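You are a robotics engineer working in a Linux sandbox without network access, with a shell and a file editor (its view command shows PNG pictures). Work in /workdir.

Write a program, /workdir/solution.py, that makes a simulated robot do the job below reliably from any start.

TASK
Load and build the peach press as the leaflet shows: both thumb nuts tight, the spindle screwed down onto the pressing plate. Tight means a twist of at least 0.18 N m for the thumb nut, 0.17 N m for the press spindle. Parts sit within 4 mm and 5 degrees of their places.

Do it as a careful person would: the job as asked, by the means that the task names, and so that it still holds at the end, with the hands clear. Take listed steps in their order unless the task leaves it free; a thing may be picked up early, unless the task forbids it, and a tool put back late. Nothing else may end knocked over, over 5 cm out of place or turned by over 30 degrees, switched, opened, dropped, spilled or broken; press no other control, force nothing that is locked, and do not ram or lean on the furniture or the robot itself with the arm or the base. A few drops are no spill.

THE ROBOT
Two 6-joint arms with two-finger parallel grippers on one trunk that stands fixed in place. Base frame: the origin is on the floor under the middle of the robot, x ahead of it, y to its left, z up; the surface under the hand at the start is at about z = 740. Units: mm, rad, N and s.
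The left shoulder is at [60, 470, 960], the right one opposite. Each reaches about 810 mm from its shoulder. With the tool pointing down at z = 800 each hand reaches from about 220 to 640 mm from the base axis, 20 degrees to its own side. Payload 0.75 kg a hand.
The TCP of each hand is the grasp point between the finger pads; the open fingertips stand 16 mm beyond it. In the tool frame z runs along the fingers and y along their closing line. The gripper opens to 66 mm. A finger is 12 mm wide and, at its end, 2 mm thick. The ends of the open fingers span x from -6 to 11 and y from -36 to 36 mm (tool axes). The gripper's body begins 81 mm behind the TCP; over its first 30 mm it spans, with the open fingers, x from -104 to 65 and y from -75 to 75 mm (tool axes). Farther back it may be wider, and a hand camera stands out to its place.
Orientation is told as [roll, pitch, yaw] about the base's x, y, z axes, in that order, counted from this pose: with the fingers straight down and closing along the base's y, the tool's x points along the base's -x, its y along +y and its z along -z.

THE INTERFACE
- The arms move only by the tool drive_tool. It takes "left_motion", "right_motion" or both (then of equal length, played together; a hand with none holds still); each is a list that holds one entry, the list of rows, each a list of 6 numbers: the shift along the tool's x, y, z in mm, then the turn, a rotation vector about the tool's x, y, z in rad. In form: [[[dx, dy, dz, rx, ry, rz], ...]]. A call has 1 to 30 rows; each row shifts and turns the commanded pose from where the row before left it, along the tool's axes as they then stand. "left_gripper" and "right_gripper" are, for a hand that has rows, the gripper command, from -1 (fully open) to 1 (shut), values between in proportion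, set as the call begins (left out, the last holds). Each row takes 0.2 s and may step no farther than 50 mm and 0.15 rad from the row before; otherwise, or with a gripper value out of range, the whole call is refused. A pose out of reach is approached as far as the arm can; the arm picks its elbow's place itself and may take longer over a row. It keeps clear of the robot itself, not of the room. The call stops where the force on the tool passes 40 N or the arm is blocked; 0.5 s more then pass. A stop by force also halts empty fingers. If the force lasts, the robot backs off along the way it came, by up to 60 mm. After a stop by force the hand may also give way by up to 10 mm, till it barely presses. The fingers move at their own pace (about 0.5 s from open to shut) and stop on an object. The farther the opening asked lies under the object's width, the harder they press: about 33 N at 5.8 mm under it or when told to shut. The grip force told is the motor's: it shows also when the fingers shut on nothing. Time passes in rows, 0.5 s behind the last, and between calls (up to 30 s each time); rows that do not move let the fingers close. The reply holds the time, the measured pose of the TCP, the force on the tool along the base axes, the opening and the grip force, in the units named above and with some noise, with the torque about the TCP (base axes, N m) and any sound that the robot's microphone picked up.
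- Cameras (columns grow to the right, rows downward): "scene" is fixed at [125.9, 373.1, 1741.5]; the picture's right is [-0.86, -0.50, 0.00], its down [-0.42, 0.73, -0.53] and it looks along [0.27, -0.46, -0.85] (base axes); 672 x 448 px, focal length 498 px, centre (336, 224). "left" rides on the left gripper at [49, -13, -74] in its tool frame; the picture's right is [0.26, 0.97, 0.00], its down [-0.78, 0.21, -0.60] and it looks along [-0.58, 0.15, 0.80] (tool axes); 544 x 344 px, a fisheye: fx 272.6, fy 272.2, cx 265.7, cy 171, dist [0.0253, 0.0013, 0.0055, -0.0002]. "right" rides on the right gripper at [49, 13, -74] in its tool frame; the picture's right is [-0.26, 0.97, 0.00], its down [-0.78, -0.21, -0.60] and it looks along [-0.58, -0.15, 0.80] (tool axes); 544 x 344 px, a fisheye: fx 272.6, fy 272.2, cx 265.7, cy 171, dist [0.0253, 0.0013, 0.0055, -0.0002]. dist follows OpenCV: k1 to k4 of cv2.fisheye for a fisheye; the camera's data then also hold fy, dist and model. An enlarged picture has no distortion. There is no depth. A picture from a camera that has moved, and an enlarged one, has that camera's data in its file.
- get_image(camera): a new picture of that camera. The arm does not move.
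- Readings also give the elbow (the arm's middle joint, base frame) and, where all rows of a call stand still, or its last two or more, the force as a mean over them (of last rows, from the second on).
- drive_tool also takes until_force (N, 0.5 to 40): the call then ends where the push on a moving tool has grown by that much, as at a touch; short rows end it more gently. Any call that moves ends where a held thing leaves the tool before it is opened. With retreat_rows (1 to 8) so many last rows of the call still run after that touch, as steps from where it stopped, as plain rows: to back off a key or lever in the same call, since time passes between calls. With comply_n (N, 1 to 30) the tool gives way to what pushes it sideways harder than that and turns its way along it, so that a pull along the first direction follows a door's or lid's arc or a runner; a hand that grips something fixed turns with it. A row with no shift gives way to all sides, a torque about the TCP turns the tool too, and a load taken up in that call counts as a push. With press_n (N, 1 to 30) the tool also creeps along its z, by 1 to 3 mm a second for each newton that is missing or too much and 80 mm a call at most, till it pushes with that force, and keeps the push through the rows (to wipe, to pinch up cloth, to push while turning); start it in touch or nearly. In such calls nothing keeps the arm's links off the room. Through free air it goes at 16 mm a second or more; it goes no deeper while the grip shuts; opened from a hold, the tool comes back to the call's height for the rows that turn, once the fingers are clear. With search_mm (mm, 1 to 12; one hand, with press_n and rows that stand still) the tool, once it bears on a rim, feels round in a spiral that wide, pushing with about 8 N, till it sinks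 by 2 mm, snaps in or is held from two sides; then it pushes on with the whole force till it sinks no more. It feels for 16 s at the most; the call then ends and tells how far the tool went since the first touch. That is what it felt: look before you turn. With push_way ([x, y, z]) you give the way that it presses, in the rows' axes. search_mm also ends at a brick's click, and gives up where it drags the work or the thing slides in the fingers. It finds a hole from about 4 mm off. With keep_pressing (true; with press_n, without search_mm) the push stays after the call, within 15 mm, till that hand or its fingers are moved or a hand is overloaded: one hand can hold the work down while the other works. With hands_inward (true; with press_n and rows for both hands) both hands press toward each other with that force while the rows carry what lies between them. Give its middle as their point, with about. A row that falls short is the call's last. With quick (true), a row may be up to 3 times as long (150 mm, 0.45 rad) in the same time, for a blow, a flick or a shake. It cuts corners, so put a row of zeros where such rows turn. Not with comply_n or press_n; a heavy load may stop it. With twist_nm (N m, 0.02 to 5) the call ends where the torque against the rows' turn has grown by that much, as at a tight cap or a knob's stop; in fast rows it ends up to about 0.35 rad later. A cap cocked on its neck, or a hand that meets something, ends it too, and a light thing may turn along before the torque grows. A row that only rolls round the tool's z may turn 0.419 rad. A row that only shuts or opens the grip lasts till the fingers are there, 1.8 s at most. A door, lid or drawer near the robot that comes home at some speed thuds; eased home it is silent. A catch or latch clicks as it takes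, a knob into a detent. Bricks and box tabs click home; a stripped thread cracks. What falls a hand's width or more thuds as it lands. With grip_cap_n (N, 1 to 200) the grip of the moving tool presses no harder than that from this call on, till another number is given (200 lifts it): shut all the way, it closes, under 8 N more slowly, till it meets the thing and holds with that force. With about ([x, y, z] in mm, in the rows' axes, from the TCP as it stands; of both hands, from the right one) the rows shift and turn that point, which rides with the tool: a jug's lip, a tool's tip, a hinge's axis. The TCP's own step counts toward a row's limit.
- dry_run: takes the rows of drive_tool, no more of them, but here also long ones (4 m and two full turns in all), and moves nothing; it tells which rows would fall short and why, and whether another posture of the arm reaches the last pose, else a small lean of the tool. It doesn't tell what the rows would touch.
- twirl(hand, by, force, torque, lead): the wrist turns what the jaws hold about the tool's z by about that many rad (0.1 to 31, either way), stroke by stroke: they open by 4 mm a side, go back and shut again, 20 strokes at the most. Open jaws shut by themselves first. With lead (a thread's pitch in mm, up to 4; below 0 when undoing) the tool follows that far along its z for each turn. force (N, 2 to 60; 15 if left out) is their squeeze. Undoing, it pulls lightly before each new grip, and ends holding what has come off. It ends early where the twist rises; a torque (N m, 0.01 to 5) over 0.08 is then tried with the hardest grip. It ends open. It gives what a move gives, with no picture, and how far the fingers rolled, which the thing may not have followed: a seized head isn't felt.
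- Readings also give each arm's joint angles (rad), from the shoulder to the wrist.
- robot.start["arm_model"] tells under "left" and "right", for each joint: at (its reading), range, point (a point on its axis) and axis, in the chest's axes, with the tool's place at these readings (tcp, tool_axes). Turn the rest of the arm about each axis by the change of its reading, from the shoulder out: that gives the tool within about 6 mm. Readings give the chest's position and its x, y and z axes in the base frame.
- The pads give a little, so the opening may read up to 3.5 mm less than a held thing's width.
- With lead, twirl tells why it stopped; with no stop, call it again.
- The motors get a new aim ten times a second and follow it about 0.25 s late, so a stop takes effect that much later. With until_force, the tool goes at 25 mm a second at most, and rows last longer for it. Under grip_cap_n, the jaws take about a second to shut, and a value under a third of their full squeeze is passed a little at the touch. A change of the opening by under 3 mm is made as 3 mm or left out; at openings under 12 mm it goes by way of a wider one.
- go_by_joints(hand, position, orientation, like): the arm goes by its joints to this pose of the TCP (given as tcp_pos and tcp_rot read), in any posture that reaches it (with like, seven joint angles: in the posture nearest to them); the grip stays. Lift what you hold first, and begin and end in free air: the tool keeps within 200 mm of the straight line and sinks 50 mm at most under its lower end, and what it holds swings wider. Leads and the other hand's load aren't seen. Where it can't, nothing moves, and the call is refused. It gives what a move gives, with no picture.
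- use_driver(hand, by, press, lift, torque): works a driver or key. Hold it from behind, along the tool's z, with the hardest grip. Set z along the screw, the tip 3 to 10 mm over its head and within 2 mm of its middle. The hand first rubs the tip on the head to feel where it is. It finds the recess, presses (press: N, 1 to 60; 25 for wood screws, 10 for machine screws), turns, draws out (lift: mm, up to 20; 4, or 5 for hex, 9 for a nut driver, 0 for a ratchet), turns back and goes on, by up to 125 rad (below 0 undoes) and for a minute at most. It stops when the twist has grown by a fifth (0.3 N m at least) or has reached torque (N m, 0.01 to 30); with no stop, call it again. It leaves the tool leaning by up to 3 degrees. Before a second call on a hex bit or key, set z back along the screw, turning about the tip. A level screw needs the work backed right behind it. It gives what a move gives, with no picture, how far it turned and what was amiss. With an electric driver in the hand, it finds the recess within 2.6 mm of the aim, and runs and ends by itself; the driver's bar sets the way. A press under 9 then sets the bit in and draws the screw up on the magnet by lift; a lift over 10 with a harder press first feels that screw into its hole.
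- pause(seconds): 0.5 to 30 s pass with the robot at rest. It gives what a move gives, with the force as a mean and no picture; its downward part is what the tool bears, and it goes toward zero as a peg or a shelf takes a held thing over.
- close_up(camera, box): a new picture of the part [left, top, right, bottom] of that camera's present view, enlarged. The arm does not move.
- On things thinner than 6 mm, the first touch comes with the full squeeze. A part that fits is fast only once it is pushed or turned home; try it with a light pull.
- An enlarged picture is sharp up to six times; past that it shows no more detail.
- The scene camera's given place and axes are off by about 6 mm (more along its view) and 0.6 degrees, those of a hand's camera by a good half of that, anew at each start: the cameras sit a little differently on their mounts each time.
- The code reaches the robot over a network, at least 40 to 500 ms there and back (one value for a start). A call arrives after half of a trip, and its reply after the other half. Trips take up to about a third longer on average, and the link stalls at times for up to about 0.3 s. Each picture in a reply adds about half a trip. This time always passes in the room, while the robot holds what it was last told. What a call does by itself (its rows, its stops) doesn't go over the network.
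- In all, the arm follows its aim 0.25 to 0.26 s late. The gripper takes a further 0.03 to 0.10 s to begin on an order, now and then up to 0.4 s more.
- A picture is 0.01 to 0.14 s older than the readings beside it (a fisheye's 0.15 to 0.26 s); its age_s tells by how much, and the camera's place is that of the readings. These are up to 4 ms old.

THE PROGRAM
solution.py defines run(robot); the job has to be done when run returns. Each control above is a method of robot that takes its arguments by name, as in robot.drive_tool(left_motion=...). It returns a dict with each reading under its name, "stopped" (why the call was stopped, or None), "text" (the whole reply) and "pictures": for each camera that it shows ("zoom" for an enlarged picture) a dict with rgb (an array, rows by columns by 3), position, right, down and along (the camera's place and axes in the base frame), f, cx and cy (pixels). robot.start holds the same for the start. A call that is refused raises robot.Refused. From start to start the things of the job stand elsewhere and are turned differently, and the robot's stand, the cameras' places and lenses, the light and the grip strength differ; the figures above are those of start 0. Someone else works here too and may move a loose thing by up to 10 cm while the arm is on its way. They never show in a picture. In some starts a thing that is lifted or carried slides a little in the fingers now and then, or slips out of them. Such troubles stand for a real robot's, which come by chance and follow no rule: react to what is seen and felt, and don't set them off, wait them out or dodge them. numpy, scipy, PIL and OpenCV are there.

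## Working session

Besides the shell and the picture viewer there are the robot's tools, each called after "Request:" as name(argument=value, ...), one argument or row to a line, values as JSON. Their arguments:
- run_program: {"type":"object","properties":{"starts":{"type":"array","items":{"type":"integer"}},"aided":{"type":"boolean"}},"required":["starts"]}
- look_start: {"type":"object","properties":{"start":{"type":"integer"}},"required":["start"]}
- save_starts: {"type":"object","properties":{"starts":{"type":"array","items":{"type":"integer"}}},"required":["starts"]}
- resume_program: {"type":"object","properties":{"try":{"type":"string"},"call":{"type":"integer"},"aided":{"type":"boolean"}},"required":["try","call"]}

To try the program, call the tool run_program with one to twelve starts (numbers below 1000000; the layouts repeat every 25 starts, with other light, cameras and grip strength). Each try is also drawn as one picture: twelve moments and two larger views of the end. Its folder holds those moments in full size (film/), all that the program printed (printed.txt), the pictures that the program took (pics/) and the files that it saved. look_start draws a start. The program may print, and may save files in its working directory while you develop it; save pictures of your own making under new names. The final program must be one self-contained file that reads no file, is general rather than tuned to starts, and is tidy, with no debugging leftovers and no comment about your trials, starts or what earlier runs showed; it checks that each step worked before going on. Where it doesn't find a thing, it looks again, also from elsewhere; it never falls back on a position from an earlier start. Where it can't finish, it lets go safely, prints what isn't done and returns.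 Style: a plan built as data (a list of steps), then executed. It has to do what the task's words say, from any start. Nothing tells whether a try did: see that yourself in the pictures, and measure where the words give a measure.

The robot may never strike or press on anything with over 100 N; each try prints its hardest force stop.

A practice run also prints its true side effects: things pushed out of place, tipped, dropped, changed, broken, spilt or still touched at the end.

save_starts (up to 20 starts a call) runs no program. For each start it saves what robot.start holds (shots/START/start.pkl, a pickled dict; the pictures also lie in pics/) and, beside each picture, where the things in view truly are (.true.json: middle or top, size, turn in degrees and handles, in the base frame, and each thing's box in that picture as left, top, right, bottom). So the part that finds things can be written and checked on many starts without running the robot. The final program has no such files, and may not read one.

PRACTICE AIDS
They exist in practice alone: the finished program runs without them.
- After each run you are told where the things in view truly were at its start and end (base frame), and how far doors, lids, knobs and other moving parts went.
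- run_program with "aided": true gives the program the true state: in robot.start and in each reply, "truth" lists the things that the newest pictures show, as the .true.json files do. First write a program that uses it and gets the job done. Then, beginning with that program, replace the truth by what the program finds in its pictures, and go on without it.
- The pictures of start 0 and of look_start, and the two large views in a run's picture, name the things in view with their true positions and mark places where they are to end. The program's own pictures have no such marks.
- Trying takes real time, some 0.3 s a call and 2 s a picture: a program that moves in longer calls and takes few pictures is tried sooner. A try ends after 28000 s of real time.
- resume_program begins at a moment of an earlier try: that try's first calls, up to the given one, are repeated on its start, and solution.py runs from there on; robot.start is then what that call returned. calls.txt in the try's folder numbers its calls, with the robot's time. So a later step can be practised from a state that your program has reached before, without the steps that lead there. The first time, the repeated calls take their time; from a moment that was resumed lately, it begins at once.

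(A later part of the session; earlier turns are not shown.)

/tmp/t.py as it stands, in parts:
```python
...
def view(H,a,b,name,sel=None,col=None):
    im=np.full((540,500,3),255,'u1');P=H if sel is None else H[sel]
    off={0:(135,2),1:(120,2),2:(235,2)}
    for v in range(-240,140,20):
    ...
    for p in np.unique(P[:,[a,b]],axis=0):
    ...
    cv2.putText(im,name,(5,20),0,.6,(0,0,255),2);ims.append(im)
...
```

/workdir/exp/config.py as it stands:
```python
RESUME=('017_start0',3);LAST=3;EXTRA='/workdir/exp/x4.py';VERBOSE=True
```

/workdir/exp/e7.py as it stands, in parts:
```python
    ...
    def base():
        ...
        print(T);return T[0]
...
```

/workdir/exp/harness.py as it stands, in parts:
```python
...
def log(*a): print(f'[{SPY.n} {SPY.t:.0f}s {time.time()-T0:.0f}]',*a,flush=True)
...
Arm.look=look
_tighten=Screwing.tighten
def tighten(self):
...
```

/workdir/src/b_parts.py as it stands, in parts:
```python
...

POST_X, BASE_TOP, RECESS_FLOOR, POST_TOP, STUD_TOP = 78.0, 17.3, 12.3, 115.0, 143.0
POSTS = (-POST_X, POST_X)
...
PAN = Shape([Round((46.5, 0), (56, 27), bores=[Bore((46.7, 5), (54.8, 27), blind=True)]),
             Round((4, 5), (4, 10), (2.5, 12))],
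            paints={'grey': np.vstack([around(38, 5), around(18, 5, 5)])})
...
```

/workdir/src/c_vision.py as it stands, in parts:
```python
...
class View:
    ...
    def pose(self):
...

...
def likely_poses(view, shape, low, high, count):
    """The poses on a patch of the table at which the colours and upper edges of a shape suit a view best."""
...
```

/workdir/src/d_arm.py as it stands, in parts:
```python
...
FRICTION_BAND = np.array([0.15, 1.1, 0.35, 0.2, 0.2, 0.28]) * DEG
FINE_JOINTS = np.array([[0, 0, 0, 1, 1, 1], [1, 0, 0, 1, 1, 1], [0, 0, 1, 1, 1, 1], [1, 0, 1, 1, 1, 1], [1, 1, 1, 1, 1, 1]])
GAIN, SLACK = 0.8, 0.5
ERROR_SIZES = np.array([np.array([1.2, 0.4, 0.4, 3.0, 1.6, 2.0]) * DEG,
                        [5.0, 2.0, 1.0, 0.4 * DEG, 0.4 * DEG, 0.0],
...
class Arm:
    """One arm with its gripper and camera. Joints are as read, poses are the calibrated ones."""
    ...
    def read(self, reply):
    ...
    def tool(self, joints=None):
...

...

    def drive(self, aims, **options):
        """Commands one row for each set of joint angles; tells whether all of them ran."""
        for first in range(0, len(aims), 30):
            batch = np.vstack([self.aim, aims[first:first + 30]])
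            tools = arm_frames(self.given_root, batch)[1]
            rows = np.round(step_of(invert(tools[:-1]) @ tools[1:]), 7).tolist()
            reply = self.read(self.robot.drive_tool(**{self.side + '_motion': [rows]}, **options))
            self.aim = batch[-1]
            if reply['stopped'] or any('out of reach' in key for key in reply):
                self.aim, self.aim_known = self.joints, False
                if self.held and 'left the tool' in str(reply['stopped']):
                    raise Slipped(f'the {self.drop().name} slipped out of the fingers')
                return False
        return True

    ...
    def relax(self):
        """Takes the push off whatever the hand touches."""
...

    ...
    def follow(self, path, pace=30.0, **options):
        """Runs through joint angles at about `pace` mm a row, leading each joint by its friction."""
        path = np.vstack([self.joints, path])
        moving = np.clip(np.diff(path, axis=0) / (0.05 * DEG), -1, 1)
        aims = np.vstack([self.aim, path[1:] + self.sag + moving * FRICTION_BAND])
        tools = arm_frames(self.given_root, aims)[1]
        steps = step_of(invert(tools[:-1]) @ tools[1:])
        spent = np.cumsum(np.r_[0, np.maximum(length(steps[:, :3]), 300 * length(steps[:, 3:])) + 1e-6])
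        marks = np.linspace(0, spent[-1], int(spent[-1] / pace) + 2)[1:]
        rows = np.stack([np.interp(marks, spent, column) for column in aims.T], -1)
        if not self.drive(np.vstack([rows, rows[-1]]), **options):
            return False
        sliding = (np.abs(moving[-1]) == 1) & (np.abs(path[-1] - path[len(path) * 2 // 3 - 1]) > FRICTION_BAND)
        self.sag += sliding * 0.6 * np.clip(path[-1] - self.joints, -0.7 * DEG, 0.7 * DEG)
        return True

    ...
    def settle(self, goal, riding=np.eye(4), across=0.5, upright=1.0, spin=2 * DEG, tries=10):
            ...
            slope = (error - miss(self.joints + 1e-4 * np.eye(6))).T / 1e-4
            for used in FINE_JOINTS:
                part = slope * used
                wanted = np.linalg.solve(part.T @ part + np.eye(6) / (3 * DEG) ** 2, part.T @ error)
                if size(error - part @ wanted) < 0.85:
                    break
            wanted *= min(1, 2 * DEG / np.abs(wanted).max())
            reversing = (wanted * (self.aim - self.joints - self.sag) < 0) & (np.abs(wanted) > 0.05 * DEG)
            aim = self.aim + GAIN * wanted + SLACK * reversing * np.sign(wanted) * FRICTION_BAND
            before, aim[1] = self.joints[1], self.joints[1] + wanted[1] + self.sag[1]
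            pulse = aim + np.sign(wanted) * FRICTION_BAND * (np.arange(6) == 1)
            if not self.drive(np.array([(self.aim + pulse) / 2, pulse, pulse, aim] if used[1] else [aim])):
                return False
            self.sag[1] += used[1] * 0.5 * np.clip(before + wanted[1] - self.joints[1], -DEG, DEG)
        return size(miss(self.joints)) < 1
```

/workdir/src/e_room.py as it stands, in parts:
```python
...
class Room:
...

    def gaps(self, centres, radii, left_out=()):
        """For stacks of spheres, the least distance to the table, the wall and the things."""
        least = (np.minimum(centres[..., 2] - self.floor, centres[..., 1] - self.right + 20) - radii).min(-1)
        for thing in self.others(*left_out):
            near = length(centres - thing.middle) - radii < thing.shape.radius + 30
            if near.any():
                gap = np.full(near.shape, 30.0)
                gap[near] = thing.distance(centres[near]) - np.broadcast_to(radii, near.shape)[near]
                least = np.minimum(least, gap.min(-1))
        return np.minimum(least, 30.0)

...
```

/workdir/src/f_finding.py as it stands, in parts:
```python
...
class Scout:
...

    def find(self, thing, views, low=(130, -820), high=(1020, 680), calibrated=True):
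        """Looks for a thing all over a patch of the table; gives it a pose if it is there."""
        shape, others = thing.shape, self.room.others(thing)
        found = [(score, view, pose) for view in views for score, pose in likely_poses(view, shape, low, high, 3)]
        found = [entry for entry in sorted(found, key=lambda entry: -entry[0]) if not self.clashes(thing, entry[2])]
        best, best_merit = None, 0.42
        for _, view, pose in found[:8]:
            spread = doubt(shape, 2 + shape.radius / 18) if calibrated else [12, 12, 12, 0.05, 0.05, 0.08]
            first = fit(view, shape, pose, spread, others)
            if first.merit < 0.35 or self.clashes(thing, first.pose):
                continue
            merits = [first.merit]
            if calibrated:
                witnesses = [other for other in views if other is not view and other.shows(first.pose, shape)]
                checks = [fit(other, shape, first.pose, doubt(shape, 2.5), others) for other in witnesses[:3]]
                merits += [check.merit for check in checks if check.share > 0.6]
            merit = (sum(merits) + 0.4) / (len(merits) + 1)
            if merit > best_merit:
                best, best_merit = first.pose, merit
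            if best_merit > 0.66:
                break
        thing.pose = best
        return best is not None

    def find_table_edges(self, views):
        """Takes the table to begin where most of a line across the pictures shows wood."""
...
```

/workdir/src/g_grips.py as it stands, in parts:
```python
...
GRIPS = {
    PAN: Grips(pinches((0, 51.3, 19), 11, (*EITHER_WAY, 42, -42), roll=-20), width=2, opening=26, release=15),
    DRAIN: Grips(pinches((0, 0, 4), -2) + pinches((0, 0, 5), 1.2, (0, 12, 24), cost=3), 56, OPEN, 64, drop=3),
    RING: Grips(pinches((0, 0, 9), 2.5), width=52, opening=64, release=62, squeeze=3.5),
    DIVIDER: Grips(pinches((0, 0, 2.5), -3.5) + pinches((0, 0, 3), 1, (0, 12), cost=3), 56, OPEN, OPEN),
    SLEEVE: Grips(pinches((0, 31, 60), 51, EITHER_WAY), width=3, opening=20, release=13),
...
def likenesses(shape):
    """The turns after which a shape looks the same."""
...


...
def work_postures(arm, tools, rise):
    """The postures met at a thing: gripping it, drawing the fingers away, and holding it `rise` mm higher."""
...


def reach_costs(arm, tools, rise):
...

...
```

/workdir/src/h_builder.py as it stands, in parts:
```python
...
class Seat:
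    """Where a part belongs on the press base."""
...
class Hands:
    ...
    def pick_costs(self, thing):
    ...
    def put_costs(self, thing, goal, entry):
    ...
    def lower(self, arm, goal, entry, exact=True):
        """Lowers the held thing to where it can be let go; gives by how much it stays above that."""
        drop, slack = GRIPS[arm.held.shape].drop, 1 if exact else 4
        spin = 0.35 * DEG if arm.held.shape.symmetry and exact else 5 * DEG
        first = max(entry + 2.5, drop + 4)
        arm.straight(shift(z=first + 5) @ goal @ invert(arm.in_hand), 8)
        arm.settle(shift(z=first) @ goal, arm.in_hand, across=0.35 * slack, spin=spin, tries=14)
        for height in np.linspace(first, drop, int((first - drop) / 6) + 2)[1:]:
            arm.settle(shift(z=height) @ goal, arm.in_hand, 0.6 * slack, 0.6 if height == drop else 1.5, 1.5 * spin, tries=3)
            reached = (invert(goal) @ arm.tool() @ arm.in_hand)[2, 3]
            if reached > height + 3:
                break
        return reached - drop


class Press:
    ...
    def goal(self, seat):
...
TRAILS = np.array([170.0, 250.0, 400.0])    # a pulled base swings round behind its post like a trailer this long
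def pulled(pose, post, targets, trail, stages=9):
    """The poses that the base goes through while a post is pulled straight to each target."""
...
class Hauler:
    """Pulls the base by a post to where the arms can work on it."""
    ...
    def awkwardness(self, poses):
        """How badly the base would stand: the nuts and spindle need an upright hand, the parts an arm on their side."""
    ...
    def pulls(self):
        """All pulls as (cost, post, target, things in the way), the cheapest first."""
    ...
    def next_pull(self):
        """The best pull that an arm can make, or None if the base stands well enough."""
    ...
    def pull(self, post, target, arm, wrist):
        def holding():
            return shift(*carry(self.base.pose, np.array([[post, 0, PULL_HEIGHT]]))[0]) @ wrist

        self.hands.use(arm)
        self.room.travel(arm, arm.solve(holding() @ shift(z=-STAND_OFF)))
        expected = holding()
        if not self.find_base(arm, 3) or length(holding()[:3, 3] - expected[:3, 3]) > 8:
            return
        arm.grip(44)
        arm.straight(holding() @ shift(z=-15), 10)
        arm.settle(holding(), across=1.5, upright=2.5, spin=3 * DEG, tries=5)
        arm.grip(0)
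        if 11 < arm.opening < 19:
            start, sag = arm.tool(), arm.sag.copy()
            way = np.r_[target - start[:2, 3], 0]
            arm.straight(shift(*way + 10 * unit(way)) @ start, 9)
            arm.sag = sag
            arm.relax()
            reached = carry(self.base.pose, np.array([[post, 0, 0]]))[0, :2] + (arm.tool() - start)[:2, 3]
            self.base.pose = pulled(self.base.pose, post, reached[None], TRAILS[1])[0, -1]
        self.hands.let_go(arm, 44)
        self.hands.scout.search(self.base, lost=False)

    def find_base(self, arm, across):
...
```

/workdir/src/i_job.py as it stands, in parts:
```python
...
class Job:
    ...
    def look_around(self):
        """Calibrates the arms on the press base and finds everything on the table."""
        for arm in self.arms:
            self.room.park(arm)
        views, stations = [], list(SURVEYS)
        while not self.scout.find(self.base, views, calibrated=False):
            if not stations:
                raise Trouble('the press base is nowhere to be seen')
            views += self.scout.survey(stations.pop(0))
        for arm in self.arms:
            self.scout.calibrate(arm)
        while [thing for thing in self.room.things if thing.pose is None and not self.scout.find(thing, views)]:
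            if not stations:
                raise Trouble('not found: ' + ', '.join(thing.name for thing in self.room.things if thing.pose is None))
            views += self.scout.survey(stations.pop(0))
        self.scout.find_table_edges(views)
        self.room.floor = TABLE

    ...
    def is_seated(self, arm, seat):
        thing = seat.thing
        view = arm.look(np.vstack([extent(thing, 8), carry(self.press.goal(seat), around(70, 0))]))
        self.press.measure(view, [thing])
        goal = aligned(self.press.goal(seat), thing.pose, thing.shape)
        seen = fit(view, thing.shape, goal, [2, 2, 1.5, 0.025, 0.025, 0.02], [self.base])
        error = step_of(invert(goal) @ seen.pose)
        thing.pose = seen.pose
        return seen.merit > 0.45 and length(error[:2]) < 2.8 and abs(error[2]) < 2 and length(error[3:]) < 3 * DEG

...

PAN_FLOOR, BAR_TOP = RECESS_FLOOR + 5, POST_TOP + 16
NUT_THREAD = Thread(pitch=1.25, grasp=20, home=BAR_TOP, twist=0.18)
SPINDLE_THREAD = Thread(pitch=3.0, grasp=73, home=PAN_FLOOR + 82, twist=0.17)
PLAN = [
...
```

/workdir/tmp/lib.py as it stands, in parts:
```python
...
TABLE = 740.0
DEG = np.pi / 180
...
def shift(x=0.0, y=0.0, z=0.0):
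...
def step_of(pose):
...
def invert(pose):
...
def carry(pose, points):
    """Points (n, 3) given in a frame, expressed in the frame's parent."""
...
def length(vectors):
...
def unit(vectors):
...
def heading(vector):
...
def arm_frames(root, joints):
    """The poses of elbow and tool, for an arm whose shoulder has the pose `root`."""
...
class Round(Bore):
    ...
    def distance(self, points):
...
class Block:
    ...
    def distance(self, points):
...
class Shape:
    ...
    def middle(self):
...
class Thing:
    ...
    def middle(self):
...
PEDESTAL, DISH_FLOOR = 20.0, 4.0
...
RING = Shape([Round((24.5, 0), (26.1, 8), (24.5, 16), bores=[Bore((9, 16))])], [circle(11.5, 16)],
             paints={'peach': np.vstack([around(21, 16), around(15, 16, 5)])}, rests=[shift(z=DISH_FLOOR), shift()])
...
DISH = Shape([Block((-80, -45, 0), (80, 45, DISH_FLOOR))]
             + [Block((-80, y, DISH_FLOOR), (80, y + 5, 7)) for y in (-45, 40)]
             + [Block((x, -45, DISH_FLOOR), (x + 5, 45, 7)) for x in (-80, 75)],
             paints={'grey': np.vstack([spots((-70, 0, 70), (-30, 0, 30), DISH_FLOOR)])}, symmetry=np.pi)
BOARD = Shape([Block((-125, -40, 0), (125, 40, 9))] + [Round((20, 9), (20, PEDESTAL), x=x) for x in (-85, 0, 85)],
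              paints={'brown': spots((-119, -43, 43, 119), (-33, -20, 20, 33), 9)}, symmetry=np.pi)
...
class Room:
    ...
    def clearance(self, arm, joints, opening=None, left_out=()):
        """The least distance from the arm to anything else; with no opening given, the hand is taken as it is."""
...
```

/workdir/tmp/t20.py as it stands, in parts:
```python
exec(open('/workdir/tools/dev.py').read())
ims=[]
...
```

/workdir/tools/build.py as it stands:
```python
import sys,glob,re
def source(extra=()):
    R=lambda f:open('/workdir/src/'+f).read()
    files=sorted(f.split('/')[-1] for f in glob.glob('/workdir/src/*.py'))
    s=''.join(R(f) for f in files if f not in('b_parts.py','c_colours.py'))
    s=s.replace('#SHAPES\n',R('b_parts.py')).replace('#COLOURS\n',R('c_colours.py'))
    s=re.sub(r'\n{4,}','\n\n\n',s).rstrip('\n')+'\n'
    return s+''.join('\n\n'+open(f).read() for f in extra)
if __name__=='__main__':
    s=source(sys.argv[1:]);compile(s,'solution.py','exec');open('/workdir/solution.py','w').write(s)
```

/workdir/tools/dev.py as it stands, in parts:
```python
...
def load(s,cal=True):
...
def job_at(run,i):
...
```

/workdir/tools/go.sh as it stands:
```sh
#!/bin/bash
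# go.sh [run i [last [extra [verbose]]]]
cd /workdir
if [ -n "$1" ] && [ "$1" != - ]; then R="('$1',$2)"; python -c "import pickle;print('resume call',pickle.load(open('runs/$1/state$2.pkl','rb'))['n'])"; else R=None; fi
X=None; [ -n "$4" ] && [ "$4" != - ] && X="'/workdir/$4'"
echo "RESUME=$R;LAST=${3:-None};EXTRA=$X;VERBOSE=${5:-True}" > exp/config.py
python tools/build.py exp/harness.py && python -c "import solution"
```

```bash
cd /workdir && ls start0/pics shots/0 shots/0/pics; python - <<'E'
import json,glob
f=sorted(glob.glob('shots/0/pics/*scene*.true.json'))[0]
d=json.load(open(f))
t=d['things'] if isinstance(d,dict) else d
for x in t: print({k:v for k,v in x.items() if k!='box'})
E
ls runs | tail -30; ls runs/036*
```

```text
shots/0:
pics
start.pkl

shots/0/pics:
000_left.json
000_left.png
000_left.true.json
000_right.json
000_right.png
000_right.true.json
000_scene.json
000_scene.png
000_scene.true.json

start0/pics:
000_left.json
000_left.png
000_right.json
000_right.png
000_scene.json
000_scene.png
{'name': 'press base', 'centre': [418.0, -176.0, 811.0], 'size': [200.0, 130.0, 143.0], 'yaw': 6.0, 'tilt': 0, 'foot_top_z': [740.0, 883.0]}
{'name': 'juice pan', 'centre': [427.0, 89.0, 753.0], 'size': [112.0, 112.0, 27.0], 'yaw': -103.0, 'tilt': 0, 'foot_top_z': [740.0, 767.0]}
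{'name': 'drain plate', 'centre': [681.0, 151.0, 764.0], 'size': [56.0, 56.0, 8.0], 'yaw': -122.0, 'tilt': 0, 'foot_top_z': [760.0, 768.0]}
{'name': 'press sleeve', 'centre': [486.0, 281.0, 773.0], 'size': [65.0, 65.0, 66.0], 'yaw': 105.0, 'tilt': 0, 'foot_top_z': [740.0, 806.0]}
{'name': 'peach ring', 'centre': [375.0, -426.0, 752.0], 'size': [52.0, 52.0, 16.0], 'yaw': -87.0, 'tilt': 0, 'foot_top_z': [744.0, 760.0]}
{'name': 'divider plate', 'centre': [725.0, 224.0, 762.0], 'size': [56.0, 56.0, 5.0], 'yaw': -122.0, 'tilt': 0, 'foot_top_z': [760.0, 765.0]}
{'name': 'peach ring', 'centre': [379.0, -502.0, 752.0], 'size': [52.0, 52.0, 16.0], 'yaw': -87.0, 'tilt': 0, 'foot_top_z': [744.0, 760.0]}
{'name': 'pressing plate', 'centre': [636.0, 79.0, 779.0], 'size': [56.0, 56.0, 38.0], 'yaw': -122.0, 'tilt': 0, 'foot_top_z': [760.0, 798.0]}
{'name': 'cross bar', 'centre': [523.0, -391.0, 752.0], 'size': [188.0, 30.0, 16.0], 'yaw': 16.0, 'tilt': 2, 'foot_top_z': [740.0, 764.0]}
{'name': 'thumb nut', 'centre': [508.0, -296.0, 748.0], 'size': [30.0, 30.0, 17.0], 'yaw': 1.0, 'tilt': 0, 'foot_top_z': [740.0, 757.0]}
{'name': 'press spindle', 'centre': [729.0, -533.0, 756.0], 'size': [50.0, 50.0, 78.0], 'yaw': 26.0, 'tilt': 71, 'foot_top_z': [712.0, 801.0]}
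{'name': 'fruit dish', 'centre': [377.0, -464.0, 744.0], 'size': [160.0, 90.0, 8.0], 'yaw': -87.0, 'tilt': 0, 'foot_top_z': [740.0, 748.0]}
{'name': 'spindle rest', 'centre': [593.0, -490.0, 760.0], 'size': [260.0, 50.0, 40.0], 'yaw': -95.0, 'tilt': 0, 'foot_top_z': [740.0, 780.0]}
{'name': 'plate board', 'centre': [681.0, 151.0, 750.0], 'size': [250.0, 80.0, 20.0], 'yaw': -122.0, 'tilt': 0, 'foot_top_z': [740.0, 760.0]}
014_start13
014_start14
014_start16
014_start17
014_start18
014_start3
014_start4
014_start6
015_start10
016_start0
017_start0
018_start0
019_start0
020_start0
021_start0
022_start0
023_start0
024_start0
025_start0
026_start0
027_start0
028_start0
029_start0
030_start0
031_start0
032_start0
033_start0
034_start0
035_start0
036_start0
calls.txt
film
film.png
fits.pkl
pics
printed.txt
solution.py
survey.pkl
```

View /workdir/start0/pics/000_scene.png

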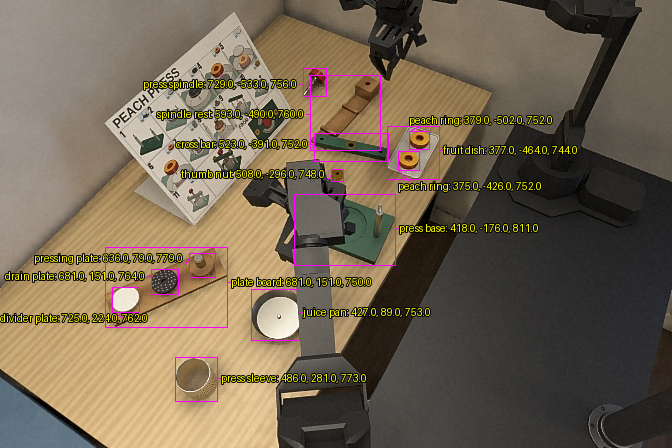

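```bash
cd /workdir && python - <<'E'
import re
def sub(f,a,b,n=1):
    s=open(f).read(); assert a in s,(f,a); open(f,'w').write(s.replace(a,b) if n==0 else s.replace(a,b,n))
sub('src/d_arm.py',"GAIN, SLACK = 0.8, 0.5\n","")
sub('src/d_arm.py',"aim = self.aim + GAIN * wanted + SLACK * reversing * np.sign(wanted) * FRICTION_BAND","aim = self.aim + 0.7 * wanted + reversing * np.sign(wanted) * FRICTION_BAND")
sub('src/d_arm.py','''        for first in range(0, len(aims), 30):
            batch = np.vstack([self.aim, aims[first:first + 30]])
            tools = arm_frames(self.given_root, batch)[1]
            rows = np.round(step_of(invert(tools[:-1]) @ tools[1:]), 7).tolist()
''','''        aims = self.short_rows(aims)
        for first in range(0, len(aims), 30):
            batch = np.vstack([self.aim, aims[first:first + 30]])
            rows = np.round(self.steps(batch), 7).tolist()
''')
sub('src/d_arm.py','''    def drive(self, aims, **options):
''','''    def steps(self, aims):
        tools = arm_frames(self.given_root, aims)[1]
        return step_of(invert(tools[:-1]) @ tools[1:])

    def short_rows(self, aims):
        """Splits the steps between aims that are longer than a row may be."""
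        aims = np.vstack([self.aim, aims])
        steps = self.steps(aims)
        rolling = length(steps[:, 3:5]) < 1e-5
        sizes = np.maximum(length(steps[:, :3]) / 48, length(steps[:, 3:]) / np.where(rolling, 0.41, 0.145))
        return np.vstack([np.linspace(start, end, int(size) + 2)[1:] for start, end, size in zip(aims, aims[1:], sizes)])

    def drive(self, aims, **options):
''')
sub('src/d_arm.py','''        tools = arm_frames(self.given_root, aims)[1]
        steps = step_of(invert(tools[:-1]) @ tools[1:])
        spent''','''        steps = self.steps(aims)
        spent''')
sub('src/b_parts.py',"78.0, 17.3, 12.3, 115.0, 143.0","78.0, 17.0, 12.0, 115.0, 143.0")
sub('src/i_job.py',"RECESS_FLOOR + 5, POST_TOP + 16","RECESS_FLOOR + 4, POST_TOP + 16")
sub('src/i_job.py',"home=PAN_FLOOR + 82","home=PAN_FLOOR + 83")
sub('src/i_job.py',"abs(error[2]) < 2 and","abs(error[2]) < 2.5 and")
sub('src/h_builder.py',"across=0.35 * slack, spin=spin, tries=14","across=0.55 * slack, spin=spin, tries=12")
sub('src/h_builder.py',"arm.in_hand, 0.6 * slack, 0.6 if","arm.in_hand, 0.8 * slack, 0.7 if")
E
grep -n "5), (54.8" src/b_parts.py; grep -h "juice pan\|drain plate" runs/03[3-6]*/printed.txt | tail -5; tools/go.sh - - None - False; cat exp/config.py
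```

```text
19:PAN = Shape([Round((46.5, 0), (56, 27), bores=[Bore((46.7, 5), (54.8, 27), blind=True)]),
RESUME=None;LAST=None;EXTRA=None;VERBOSE=False
```

```bash
cd /workdir && sed -i 's/Bore((46.7, 5), (54.8, 27)/Bore((46.4, 4.3), (54.8, 27)/; s/Round((4, 5), (4, 10), (2.5, 12))/Round((4, 4.3), (4, 10), (2.5, 12))/' src/b_parts.py && tools/go.sh - - None - True
```

```text
(no output)
```

Request:
run_program(
  starts=[0],
  aided=true,
)

```text
start 0: the program ran to its end; ended at 779 s after 462 calls; force stops 0; side effects: none; picture: runs/037_start0/film.png
truly, at the start (base frame, mm): press base middle [418.0, -176.0, 811.0], turned 6.0 degrees; juice pan middle [427.0, 89.0, 753.0], turned -103.0 degrees; drain plate middle [681.0, 151.0, 764.0], turned -122.0 degrees; press sleeve middle [486.0, 281.0, 773.0], turned 105.0 degrees; peach ring middle [375.0, -426.0, 752.0], turned -87.0 degrees; divider plate middle [725.0, 224.0, 762.0], turned -122.0 degrees; peach ring middle [379.0, -502.0, 752.0], turned -87.0 degrees; pressing plate middle [636.0, 79.0, 779.0], turned -122.0 degrees; cross bar middle [523.0, -391.0, 752.0], turned 16.0 degrees; thumb nut middle [508.0, -296.0, 748.0], turned 1.0 degrees; press spindle middle [729.0, -533.0, 756.0], turned 26.0 degrees; fruit dish middle [377.0, -464.0, 744.0], turned -87.0 degrees; spindle rest middle [593.0, -490.0, 760.0], turned -95.0 degrees; plate board middle [681.0, 151.0, 750.0], turned -122.0 degrees
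truly, at the end (base frame, mm): press base middle [380.0, -126.0, 811.0], turned -5.0 degrees; juice pan middle [380.0, -125.0, 765.0], turned -65.0 degrees; drain plate middle [380.0, -125.0, 760.0], turned 121.0 degrees; press sleeve middle [486.0, 281.0, 773.0], turned 105.0 degrees; peach ring middle [380.0, -126.0, 772.0], turned 29.0 degrees; divider plate middle [381.0, -125.0, 782.0], turned 174.0 degrees; peach ring middle [379.0, -502.0, 752.0], turned -87.0 degrees; pressing plate middle [636.0, 79.0, 779.0], turned -122.0 degrees; cross bar middle [523.0, -391.0, 752.0], turned 16.0 degrees; thumb nut middle [657.0, -182.0, 748.0], turned 39.0 degrees; thumb nut middle [508.0, -296.0, 748.0], turned 1.0 degrees; press spindle middle [729.0, -533.0, 756.0], turned 26.0 degrees; fruit dish middle [377.0, -464.0, 744.0], turned -87.0 degrees; spindle rest middle [593.0, -490.0, 760.0], turned -95.0 degrees; plate board middle [681.0, 151.0, 750.0], turned -122.0 degrees; leaflet middle [817.0, -213.0, 873.0], turned -91.0 degrees
.1 -0.1  0. ] truth [-1.  -2.1  0.5]
[417 710s 489]     settle True 6 [0.2 0.  0.7] [-0.6  0.   1.1] F [-5.2 -6.3 -0.3]
[420 713s 491]     settle False 3 [-0.4 -0.5 -1.3] [0.2 0.2 0.7] F [4.1 3.9 0.7]
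[425 720s 496]   measure PRESS e0.74 p0.33 s0.46 moved [-0.3 -0.2 -0.2] [ 0.2  0.1 -0.2] truth [-1.  -1.9  0.3]
[425 720s 496]   is_seated RING e0.86 p0.38 s1.00 moved [-0.4  1.  -0.7] [ 0.2 -0.5  0. ] truth [-0.8 -2.8 -0.9]
[425 720s 496] == 5 divider plate
[430 733s 502]   recheck DIVIDER e0.86 p1.00 s1.00 moved [0.5 0.3 0.4] [-0. -0.  0.] truth [ 0.2 -1.9  1.5]
[437 741s 506]     settle False 5 [-1.4  1.4 -2.4] [ 0.  -0.5  0.3] F [ 9.2 -2.8 -1. ]
[440 746s 508]     settle True 3 [-0.3 -0.1  0.8] [-0.2 -0.7  0.2] F [-11.5   3.8   1.3]
[446 754s 511]     settle False 6 [ 0.6 -0.8  2. ] [-0.4 -0.7  0.2] F [-8.7  3.2  1.1]
[447 755s 512]   grip left 54.6 32.8 tilt 35 q [-0.35, 1.17, 0.68, -0.11, 0.68, -2.82]
[451 765s 519]   measure_load DIVIDER e0.69 p0.97 s0.78 moved [-0.1 -0.8  1. ] [-0.5 -0.1  0. ] truth [-1.5 -2.6 -0. ]
[451 765s 520]   measure PRESS e0.71 p0.50 s0.18 moved [0.2 0.1 0.7] [ 0.2 -0.   0.2] truth [-1.  -1.8  1.2]
[454 769s 522]     settle True 2 [-0.  -0.2  0.4] [-0.6  0.1  0.5] F [-0.8  1.5 -1.1]
[457 772s 524]     settle True 3 [-0.4  0.5  0.6] [-0.3 -0.1  1.4] F [-0.3  0.8 -1.4]
[462 778s 529]   measure PRESS e0.71 p0.56 s0.31 moved [-0.1  0.2 -0.1] [ 0.   0.2 -0.2] truth [-1.3 -2.3  0.4]
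[462 778s 529]   is_seated DIVIDER e0.88 p1.00 s1.00 moved [ 0.9  0.2 -0.5] [ 0.2 -0.2  0. ] truth [-0.9 -3.   0.4]
[462 778s 529] == 6 second peach ring
[462 778s 531]  ~~~~~~^^^^^^^^^^^^^^^
  File "solution.py", line 1743, in fit_part
    if not any(self.careful(thing, self.try_seat, seat) for _ in range(8)):
           ~~~^^^^^^^^^^^^^^^^^^^^^^^^^^^^^^^^^^^^^^^^^^^^^^^^^^^^^^^^^^^^
  File "solution.py", line 1743, in <genexpr>
    if not any(self.careful(thing, self.try_seat, seat) for _ in range(8)):
               ~~~~~~~~~~~~^^^^^^^^^^^^^^^^^^^^^^^^^^^^
  File "solution.py", line 1680, in careful
    return action(*details, **options)
  File "solution.py", line 1722, in try_seat
    self.hands.set_aside(thing, put_costs)
    ~~~~~~~~~~~~~~~~~~~~^^^^^^^^^^^^^^^^^^
  File "solution.py", line 1280, in set_aside
    return self.uncover(thing, keep_clear)
           ~~~~~~~~~~~~^^^^^^^^^^^^^^^^^^^
  File "solution.py", line 1303, in uncover
    raise Trouble(f'the {thing.name} is out of reach')
<run_path>.Trouble: the second peach ring is out of reach
```

```bash
cd /workdir && grep -v "settle" runs/037_start0/printed.txt | cut -c1-220 | head -70; cat > tmp/t40.py <<'E'
exec(open('/workdir/tools/dev.py').read())
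job=job_at('037_start0',6)
for k,t in job.named.items(): print(k,t.middle.round())
th=job.named['second peach ring']
print(np.isfinite(job.hands.pick_costs(th)).sum((1,2)))
g=GRIPS[RING];tools=th.pose@likenesses(RING)[:,None]@g.tools
arm=job.arms[1]
rc=reach_costs(arm,tools,25);print(np.isfinite(rc).sum())
gaps=job.room.clearance(arm,work_postures(arm,tools[np.isfinite(rc)],25),g.opening,[th]);print(np.sort(gaps[:,0])[::-1][:10])
seat=Seat(th,45,0,[job.named['drain plate']],0)
print(job.hands.put_costs(th,shift(z=g.drop)@job.press.goal(seat),0))
print(job.hands.pick_costs(th).min(1))
E
python tmp/t40.py
```

```text
[0 0s 0] == 0 look over the table
[47 78s 53]   look repeated 3 [0. 0. 0.]
[82 153s 178] found press base [417, -178, 812]; leaflet [789, -215, 872]; cross bar [521, -393, 753]; first peach ring [373, -429, 752]; second peach ring [378, -506, 748]; press spindle [726, -532, 758]; juice pan [427
[82 153s 178] == 1 bring the base within reach
[85 188s 193]   find_base BASE e0.70 p0.93 s0.81 moved [ 0.  -0.2 -0. ] [0.1 0.2 0.1] truth [-1.  -2.8  0.5]
[90 195s 196]   grip right 15.6 33.5 tilt 51 q [1.15, 0.69, 1.76, -0.83, 1.26, 2.49]
[91 198s 198] !! drive_tool ['stopped in row 10 (right hand): the held thing left the tool; the commanded pose is now the measured one']
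[103 220s 211]   find_base BASE e0.71 p0.91 s0.82 moved [-0.2 -0.  -0.7] [0.1 0.3 0. ] truth [-0.8 -2.9  0.1]
[108 227s 214]   grip right 15.5 33.1 tilt 52 q [1.19, 0.74, 1.67, -0.81, 1.31, 2.47]
[109 230s 216] !! drive_tool ['stopped in row 11 (right hand): the held thing left the tool; the commanded pose is now the measured one']
[121 253s 229]   find_base BASE e0.71 p0.85 s0.77 moved [ 0.5 -0.3 -0.5] [ 0.   0.1 -0.1] truth [-1.2 -1.8  0.3]
[126 261s 233]   grip right 15.0 32.7 tilt 62 q [0.29, 0.91, 1.42, 1.26, 1.21, -2.24]
[139 284s 246]   look repeated 3 [0. 0. 0.]
[139 284s 246]   find_base BASE e0.78 p0.92 s0.82 moved [ 0.8 -0.1 -0.5] [ 0.   0.1 -0. ] truth [-1.3 -2.5  0.2]
[145 292s 249]   grip right 15.5 32.8 tilt 51 q [0.36, 0.91, 1.29, 0.97, 1.29, -2.14]
[157 313s 262]   find_base BASE e0.76 p0.92 s0.82 moved [ 0.1 -0.3 -0.5] [0.  0.1 0. ] truth [-1.6 -2.6  0.2]
[164 322s 265]   grip right 15.5 32.3 tilt 51 q [0.37, 0.91, 1.29, 0.97, 1.28, -2.13]
[176 344s 279]   find_base BASE e0.75 p0.92 s0.82 moved [ 0.3 -0.1 -0.4] [-0.   0.1  0. ] truth [-0.8 -2.6  0.3]
[182 352s 283]   grip right 15.5 32.8 tilt 51 q [0.39, 0.91, 1.31, 0.99, 1.26, -2.13]
[192 368s 291]   look repeated 3 [0. 0. 0.]
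[195 374s 296]   find_base BASE e0.75 p0.95 s0.82 moved [ 0.3 -0.3 -0.5] [-0.   0.1  0. ] truth [-0.9 -2.7  0.1]
[200 382s 299]   grip right 15.5 32.6 tilt 52 q [0.39, 0.91, 1.3, 0.99, 1.27, -2.14]
[212 403s 313]   find_base BASE e0.75 p0.96 s0.83 moved [ 0.4 -0.6 -0.5] [-0.   0.1  0. ] truth [-1.2 -2.8  0.2]
[218 412s 317]   grip right 15.5 32.6 tilt 52 q [0.39, 0.91, 1.29, 0.98, 1.27, -2.14]
[230 433s 329]   find_base BASE e0.75 p0.92 s0.82 moved [ 0.1 -0.3 -0.5] [-0.1  0.1  0. ] truth [-1.  -2.2  0.2]
[236 442s 333]   grip right 15.5 32.6 tilt 51 q [0.39, 0.9, 1.3, 0.98, 1.27, -2.13]
[248 464s 346]   find_base BASE e0.75 p0.92 s0.83 moved [ 0.4 -0.6 -0.6] [-0.   0.2  0. ] truth [-1.3 -1.9  0.2]
[254 472s 349]   grip right 15.5 33.0 tilt 52 q [0.39, 0.9, 1.32, 0.99, 1.25, -2.14]
[263 486s 358] == 2 juice pan into the base
[267 494s 362]   recheck PAN e0.66 p1.00 s0.87 moved [-1.  -0.9 -0.1] [-0.1  0.1  0. ] truth [-1.4 -2.4  0.4]
[279 509s 368]   grip right 3.2 33.1 tilt 21 q [0.97, 0.93, 1.11, 0.06, 0.74, 1.5]
[285 520s 377]   measure_load PAN e0.66 p1.00 s0.70 moved [-0.1  1.7 -0.2] [ 1.3 -0.3  0. ] truth [-1.3 -2.9 -1.4]
[285 520s 377]   measure BASE e0.75 p0.61 s0.13 moved [ 0.2  0.2 -0.3] [-0.1 -0.1 -0.1] truth [-0.9 -2.8  0.2]
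[300 538s 389]   measure BASE e0.57 p0.87 s0.15 moved [-0.1 -0.1  0.3] [-0.1 -0.1  0.1] truth [-0.7 -2.6  0.8]
[300 538s 389]   is_seated PAN e0.65 p1.00 s0.89 moved [0.1 0.1 0.1] [-0.3 -0.1 -0. ] truth [-0.9 -3.3  0.8]
[300 538s 389] == 3 drain plate onto the pin
[305 552s 399]   recheck DRAIN e0.87 p1.00 s1.00 moved [0.5 0.4 0.3] [ 0.1 -0.3  0. ] truth [-0.6 -1.3  0.2]
[322 574s 409]   grip left 54.7 32.5 tilt 35 q [-0.49, 1.11, 0.81, 0.02, 0.6, 0.13]
[327 584s 416]   look repeated 3 [0. 0. 0.]
[327 584s 416]   measure_load DRAIN e0.76 p0.97 s0.79 moved [-0.7  0.   0. ] [0.3 0.3 0. ] truth [-1.2 -3.2 -0.1]
[337 597s 424]   recheck DRAIN e0.85 p1.00 s1.00 moved [-0.5 -0.  -3.7] [-0.1  0.1  0. ] truth [-1.  -2.9 -0.6]
[342 609s 430]   recheck DRAIN e0.94 p1.00 s1.00 moved [-0.3  0.2 -0.5] [-0.1 -0.1 -0. ] truth [-0.8 -2.6 -1.1]
[360 630s 439]   grip right 54.1 32.4 tilt 0 q [1.01, 0.96, 1.04, 0.03, 1.13, -0.06]
[365 638s 445]   measure_load DRAIN e0.76 p0.92 s0.84 moved [-0.8 -0.5  0.6] [-0.8 -0.8 -0. ] truth [-0.5 -2.  -1.3]
[365 638s 445]   measure PRESS e0.68 p0.50 s0.31 moved [ 0.2 -0.6 -0.3] [ 0.2 -0.2  0. ] truth [-0.8 -1.7  0.2]
[382 659s 458]   look repeated 3 [0. 0. 0.]
[382 659s 458]   measure PRESS e0.64 p0.39 s0.35 moved [-0.1  0.3  0.5] [ 0.  -0.2 -0. ] truth [-0.7 -2.3  1. ]
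[382 659s 458]   is_seated DRAIN e0.91 p1.00 s0.89 moved [-1.   0.4 -1.2] [-0.7 -1.1 -0. ] truth [-0.  -2.3 -1. ]
[382 659s 458] == 4 first peach ring
[387 667s 463]   recheck RING e0.95 p0.80 s1.00 moved [ 0.4 -0.3 -0.7] [ 0.  -0.1  0. ] truth [-1.4 -3.8 -0.6]
[405 690s 473]   grip right 49.6 3.0 tilt 24 q [-0.02, 0.55, 1.94, 0.28, 1.03, 0.37]
[410 701s 482]   measure_load RING e0.86 p0.78 s0.84 moved [ 0.3  0.2 -0.7] [-0.2  0.4  0. ] truth [-1.3 -2.5 -2.3]
[410 701s 483]   measure PRESS e0.69 p0.27 s0.33 moved [ 0.2 -0.1 -0. ] [ 0.1 -0.1  0. ] truth [-1.  -2.1  0.5]
[425 720s 496]   measure PRESS e0.74 p0.33 s0.46 moved [-0.3 -0.2 -0.2] [ 0.2  0.1 -0.2] truth [-1.  -1.9  0.3]
[425 720s 496]   is_seated RING e0.86 p0.38 s1.00 moved [-0.4  1.  -0.7] [ 0.2 -0.5  0. ] truth [-0.8 -2.8 -0.9]
[425 720s 496] == 5 divider plate
[430 733s 502]   recheck DIVIDER e0.86 p1.00 s1.00 moved [0.5 0.3 0.4] [-0. -0.  0.] truth [ 0.2 -1.9  1.5]
[447 755s 512]   grip left 54.6 32.8 tilt 35 q [-0.35, 1.17, 0.68, -0.11, 0.68, -2.82]
[451 765s 519]   measure_load DIVIDER e0.69 p0.97 s0.78 moved [-0.1 -0.8  1. ] [-0.5 -0.1  0. ] truth [-1.5 -2.6 -0. ]
[451 765s 520]   measure PRESS e0.71 p0.50 s0.18 moved [0.2 0.1 0.7] [ 0.2 -0.   0.2] truth [-1.  -1.8  1.2]
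[462 778s 529]   measure PRESS e0.71 p0.56 s0.31 moved [-0.1  0.2 -0.1] [ 0.   0.2 -0.2] truth [-1.3 -2.3  0.4]
[462 778s 529]   is_seated DIVIDER e0.88 p1.00 s1.00 moved [ 0.9  0.2 -0.5] [ 0.2 -0.2  0. ] truth [-0.9 -3.   0.4]
[462 778s 529] == 6 second peach ring
[462 778s 531]  ~~~~~~^^^^^^^^^^^^^^^
  File "solution.py", line 1743, in fit_part
    if not any(self.careful(thing, self.try_seat, seat) for _ in range(8)):
           ~~~^^^^^^^^^^^^^^^^^^^^^^^^^^^^^^^^^^^^^^^^^^^^^^^^^^^^^^^^^^^^
  File "solution.py", line 1743, in <genexpr>
    if not any(self.careful(thing, self.try_seat, seat) for _ in range(8)):
               ~~~~~~~~~~~~^^^^^^^^^^^^^^^^^^^^^^^^^^^^
press base [ 379. -128.  811.]
leaflet [ 789. -215.  872.]
cross bar [ 521. -393.  753.]
first peach ring [ 379. -128.  771.]
second peach ring [ 378. -506.  748.]
press spindle [ 726. -532.  758.]
juice pan [ 379. -128.  765.]
drain plate [ 380. -127.  758.]
divider plate [ 380. -128.  782.]
pressing plate [636.  77. 778.]
plate board [680. 150. 750.]
fruit dish [ 377. -468.  743.]
first thumb nut [ 655. -186.  748.]
second thumb nut [ 506. -300.  748.]
press sleeve [485. 280. 773.]
spindle rest [ 592. -493.  759.]
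[0 0]
210
[-0.16 -0.16 -0.17 -0.17 -0.17 -0.17 -0.17 -0.17 -0.17 -0.17]
[[ inf  inf  inf  inf  inf  inf 0.77 0.8  0.74 0.75]
 [0.42 0.42 0.74 0.58 0.54 0.42 0.67 0.62 0.68 0.6 ]]
[[inf inf inf inf inf inf inf inf inf inf]
 [inf inf inf inf inf inf inf inf inf inf]]
```

```bash
cd /workdir && sed -n '88,94p;126,130p;200,204p' runs/037_start0/calls.txt | cut -c1-400; sed -n '/== 1 /,/== 2 /p' runs/037_start0/printed.txt | grep settle | cut -c1-200 | head; cat > tmp/t41.py <<'E'
exec(open('/workdir/tools/dev.py').read())
for i in (1,2):
    job=job_at('037_start0',i)
    h=Hauler(job.hands,job.base);print(job.base.pose[:2,3],heading(job.base.pose[:3,0])/DEG,h.awkwardness(job.base.pose))
    p=h.next_pull();print(p and p[:4], p and carry(job.base.pose,np.array([[p[0],0,0]])))
    print([ (round(c,1),po,t) for c,po,t,th in h.pulls()[:5]])
E
python tmp/t41.py
```

```text
88 192.4 s drive_tool
89 193.4 s drive_tool
90 194.6 s drive_tool
91 197.7 s drive_tool
92 198.9 s drive_tool
93 200.3 s drive_tool
94 202.9 s drive_tool
126 260.6 s drive_tool
127 263.0 s drive_tool
128 264.2 s drive_tool
129 265.4 s drive_tool
130 267.8 s drive_tool
200 381.6 s drive_tool
201 383.4 s drive_tool
202 384.6 s drive_tool
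203 385.8 s drive_tool
204 388.4 s drive_tool
[89 193s 195]     settle True 2 [-0.6  0.5  1.9] [ 0.4  0.6 -0.3] F [ 0.2  2.  -0.5]
[107 225s 213]     settle True 2 [-1.   0.5  1.2] [0.3 0.5 0.6] F [ 2.   6.2 -1.7]
[125 259s 232]     settle True 2 [ 1.  -0.3  1.7] [ 0.2  0.1 -0.2] F [-3.  -1.2 -0.1]
[144 290s 249]     settle True 3 [-1.2 -0.4  1.1] [-0.6 -0.1  0.1] F [-1.8 -1.6  0.7]
[163 320s 265]     settle True 4 [ 0.2 -0.2  1.3] [-0.5 -0.6 -0.5] F [ 6.2  1.7 -0.6]
[181 350s 282]     settle True 3 [-0.9  0.3 -0. ] [-0.4 -0.  -0.7] F [ 4.5  2.2 -0.8]
[199 380s 299]     settle True 2 [ 0.5 -1.4  1.5] [-0.2 -0.1 -0.4] F [5.4 1.7 0. ]
[217 410s 316]     settle True 3 [-0.4 -1.4  0.4] [-0.4 -0.  -0.1] F [ 1.2 -0.5  1.1]
[235 440s 332]     settle True 3 [-1.  -0.8  1. ] [-0.8 -0.4 -0. ] F [ 3.6  0.7 -0.6]
[253 470s 348]     settle True 3 [-0.3 -0.2  2. ] [-0.4 -0.2 -0.9] F [ 1.2  0.6 -0.5]
[ 416.76 -178.48] 6.058842124332111 10.284901010491485
(-78.0, array([306., -92.]), [], <lib.Arm object at 0x7fd64b53c690>) [[ 339.19 -186.71  740.  ]]
[(np.float64(3.6), -78.0, array([306., -92.])), (np.float64(4.9), -78.0, array([324., -74.])), (np.float64(5.5), -78.0, array([306., -74.])), (np.float64(7.4), -78.0, array([324., -92.])), (np.float64(7.5), -78.0, array([306., -56.]))]
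[ 379.17 -128.46] 174.58193640882328 10.072376540735384
(-78.0, array([ 450., -128.]), [], <lib.Arm object at 0x7fd631cdbce0>) [[ 456.82 -135.82  739.97]]
[(np.float64(2.6), -78.0, array([ 450., -128.])), (np.float64(2.7), 78.0, array([ 306., -110.])), (np.float64(3.0), -78.0, array([ 450., -110.])), (np.float64(3.0), 78.0, array([306., -92.])), (np.float64(3.3), 78.0, array([306., -74.]))]
```

```bash
cd /workdir && cat > tools/ed.py <<'E'
def sub(f,a,b,n=1):
    f='/workdir/'+f;s=open(f).read(); assert a in s,(f,a); assert n==0 or s.count(a)==1,('ambiguous',f,a); open(f,'w').write(s.replace(a,b))
E
python - <<'E'
import sys;sys.path.insert(0,'/workdir/tools')
from ed import sub
sub('src/e_room.py','''    def gaps(self, centres''','''    def over_ground(self, shape, pose):
        """How far a flat-lying shape floats over the table, or over the tray that is under it."""
        if shape.wobble > 0.02 or len(shape.rests) == 1:
            return 0.0
        column = shift(*pose[:2, 3], TABLE + np.arange(PEDESTAL) + 0.5)[:, :3, 3]
        trays = [thing for thing in self.others() if thing.shape in (DISH, BOARD)]
        return pose[2, 3] - TABLE - sum((tray.distance(column) < 0).sum() for tray in trays)

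    def gaps(self, centres''')
sub('src/f_finding.py','''    def find(self, thing, views, low=(130, -820), high=(1020, 680), calibrated=True):
        """Looks for a thing all over a patch of the table; gives it a pose if it is there."""
        shape, others = thing.shape, self.room.others(thing)
        found = [(score, view, pose) for view in views for score, pose in likely_poses(view, shape, low, high, 3)]
''','''    def grounded(self, view, shape, pose):
        """The pose, slid along the line of sight onto what bears it."""
        if all(thing.pose is not None for thing in self.room.things if thing.shape in (DISH, BOARD)):
            sight = pose[:3, 3] - view.eye
            for _ in range(2):
                pose = shift(*-self.room.over_ground(shape, pose) * sight / sight[2]) @ pose
        return pose

    def find(self, thing, views, low=(130, -820), high=(1020, 680), calibrated=True):
        """Looks for a thing all over a patch of the table; gives it a pose if it is there."""
        shape, others = thing.shape, self.room.others(thing)
        found = [(score, view, self.grounded(view, shape, pose)) for view in views
                 for score, pose in likely_poses(view, shape, low, high, 3)]
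''')
sub('src/i_job.py','''        self.scout.find_table_edges(views)
''','''        for thing in self.room.things:
            if abs(self.room.over_ground(thing.shape, thing.pose)) > 2:
                pose = thing.pose
                if not self.scout.find(thing, views, pose[:2, 3] - 40, pose[:2, 3] + 40):
                    thing.pose = pose
        self.scout.find_table_edges(views)
''')
sub('src/h_builder.py','''            start, sag = arm.tool(), arm.sag.copy()
            way = np.r_[target - start[:2, 3], 0]
            arm.straight(shift(*way + 10 * unit(way)) @ start, 9)
            arm.sag = sag
            arm.relax()
            reached = carry(self.base.pose, np.array([[post, 0, 0]]))[0, :2] + (arm.tool() - start)[:2, 3]
            self.base.pose = pulled(self.base.pose, post, reached[None], TRAILS[1])[0, -1]
''','''            start, sag = arm.tool(), arm.sag.copy()
            origin = reached = carry(self.base.pose, np.array([[post, 0, 0]]))[0, :2]
            for lead in (10, 14, 18, 22, 26, 30):
                if (target - reached) @ unit(target - origin) < 3:
                    break
                arm.straight(shift(*target - origin + lead * unit(target - reached)) @ start, 9)
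                arm.sag, reached = sag.copy(), origin + (arm.tool() - start)[:2, 3]
            arm.relax()
            self.base.pose = pulled(self.base.pose, post, reached[None], TRAILS[1])[0, -1]
''')
sub('exp/harness.py','''_tighten=''','''_straight=Arm.straight
def straight(self,goal,*a,**k):
    ok=_straight(self,goal,*a,**k)
    if sys._getframe(1).f_code.co_name=='pull':log('    pull',ok,self.tool()[:3,3],goal[:3,3],'F',self.force,self.opening)
    return ok
Arm.straight=straight
_tighten=''')
E
cat > exp/fixring.py <<'E'
E
python - <<'E'
import pickle,numpy as np
S=pickle.load(open('/workdir/runs/037_start0/state6.pkl','rb'))
S['poses']['second peach ring'][2,3]=744;S['poses']['second peach ring'][:2,3]=[377.5,-504.5]
pickle.dump(S,open('/workdir/runs/037_start0/state6.pkl','wb'))
E
tools/go.sh 037_start0 6 None - True
```

```text
resume call 462
```

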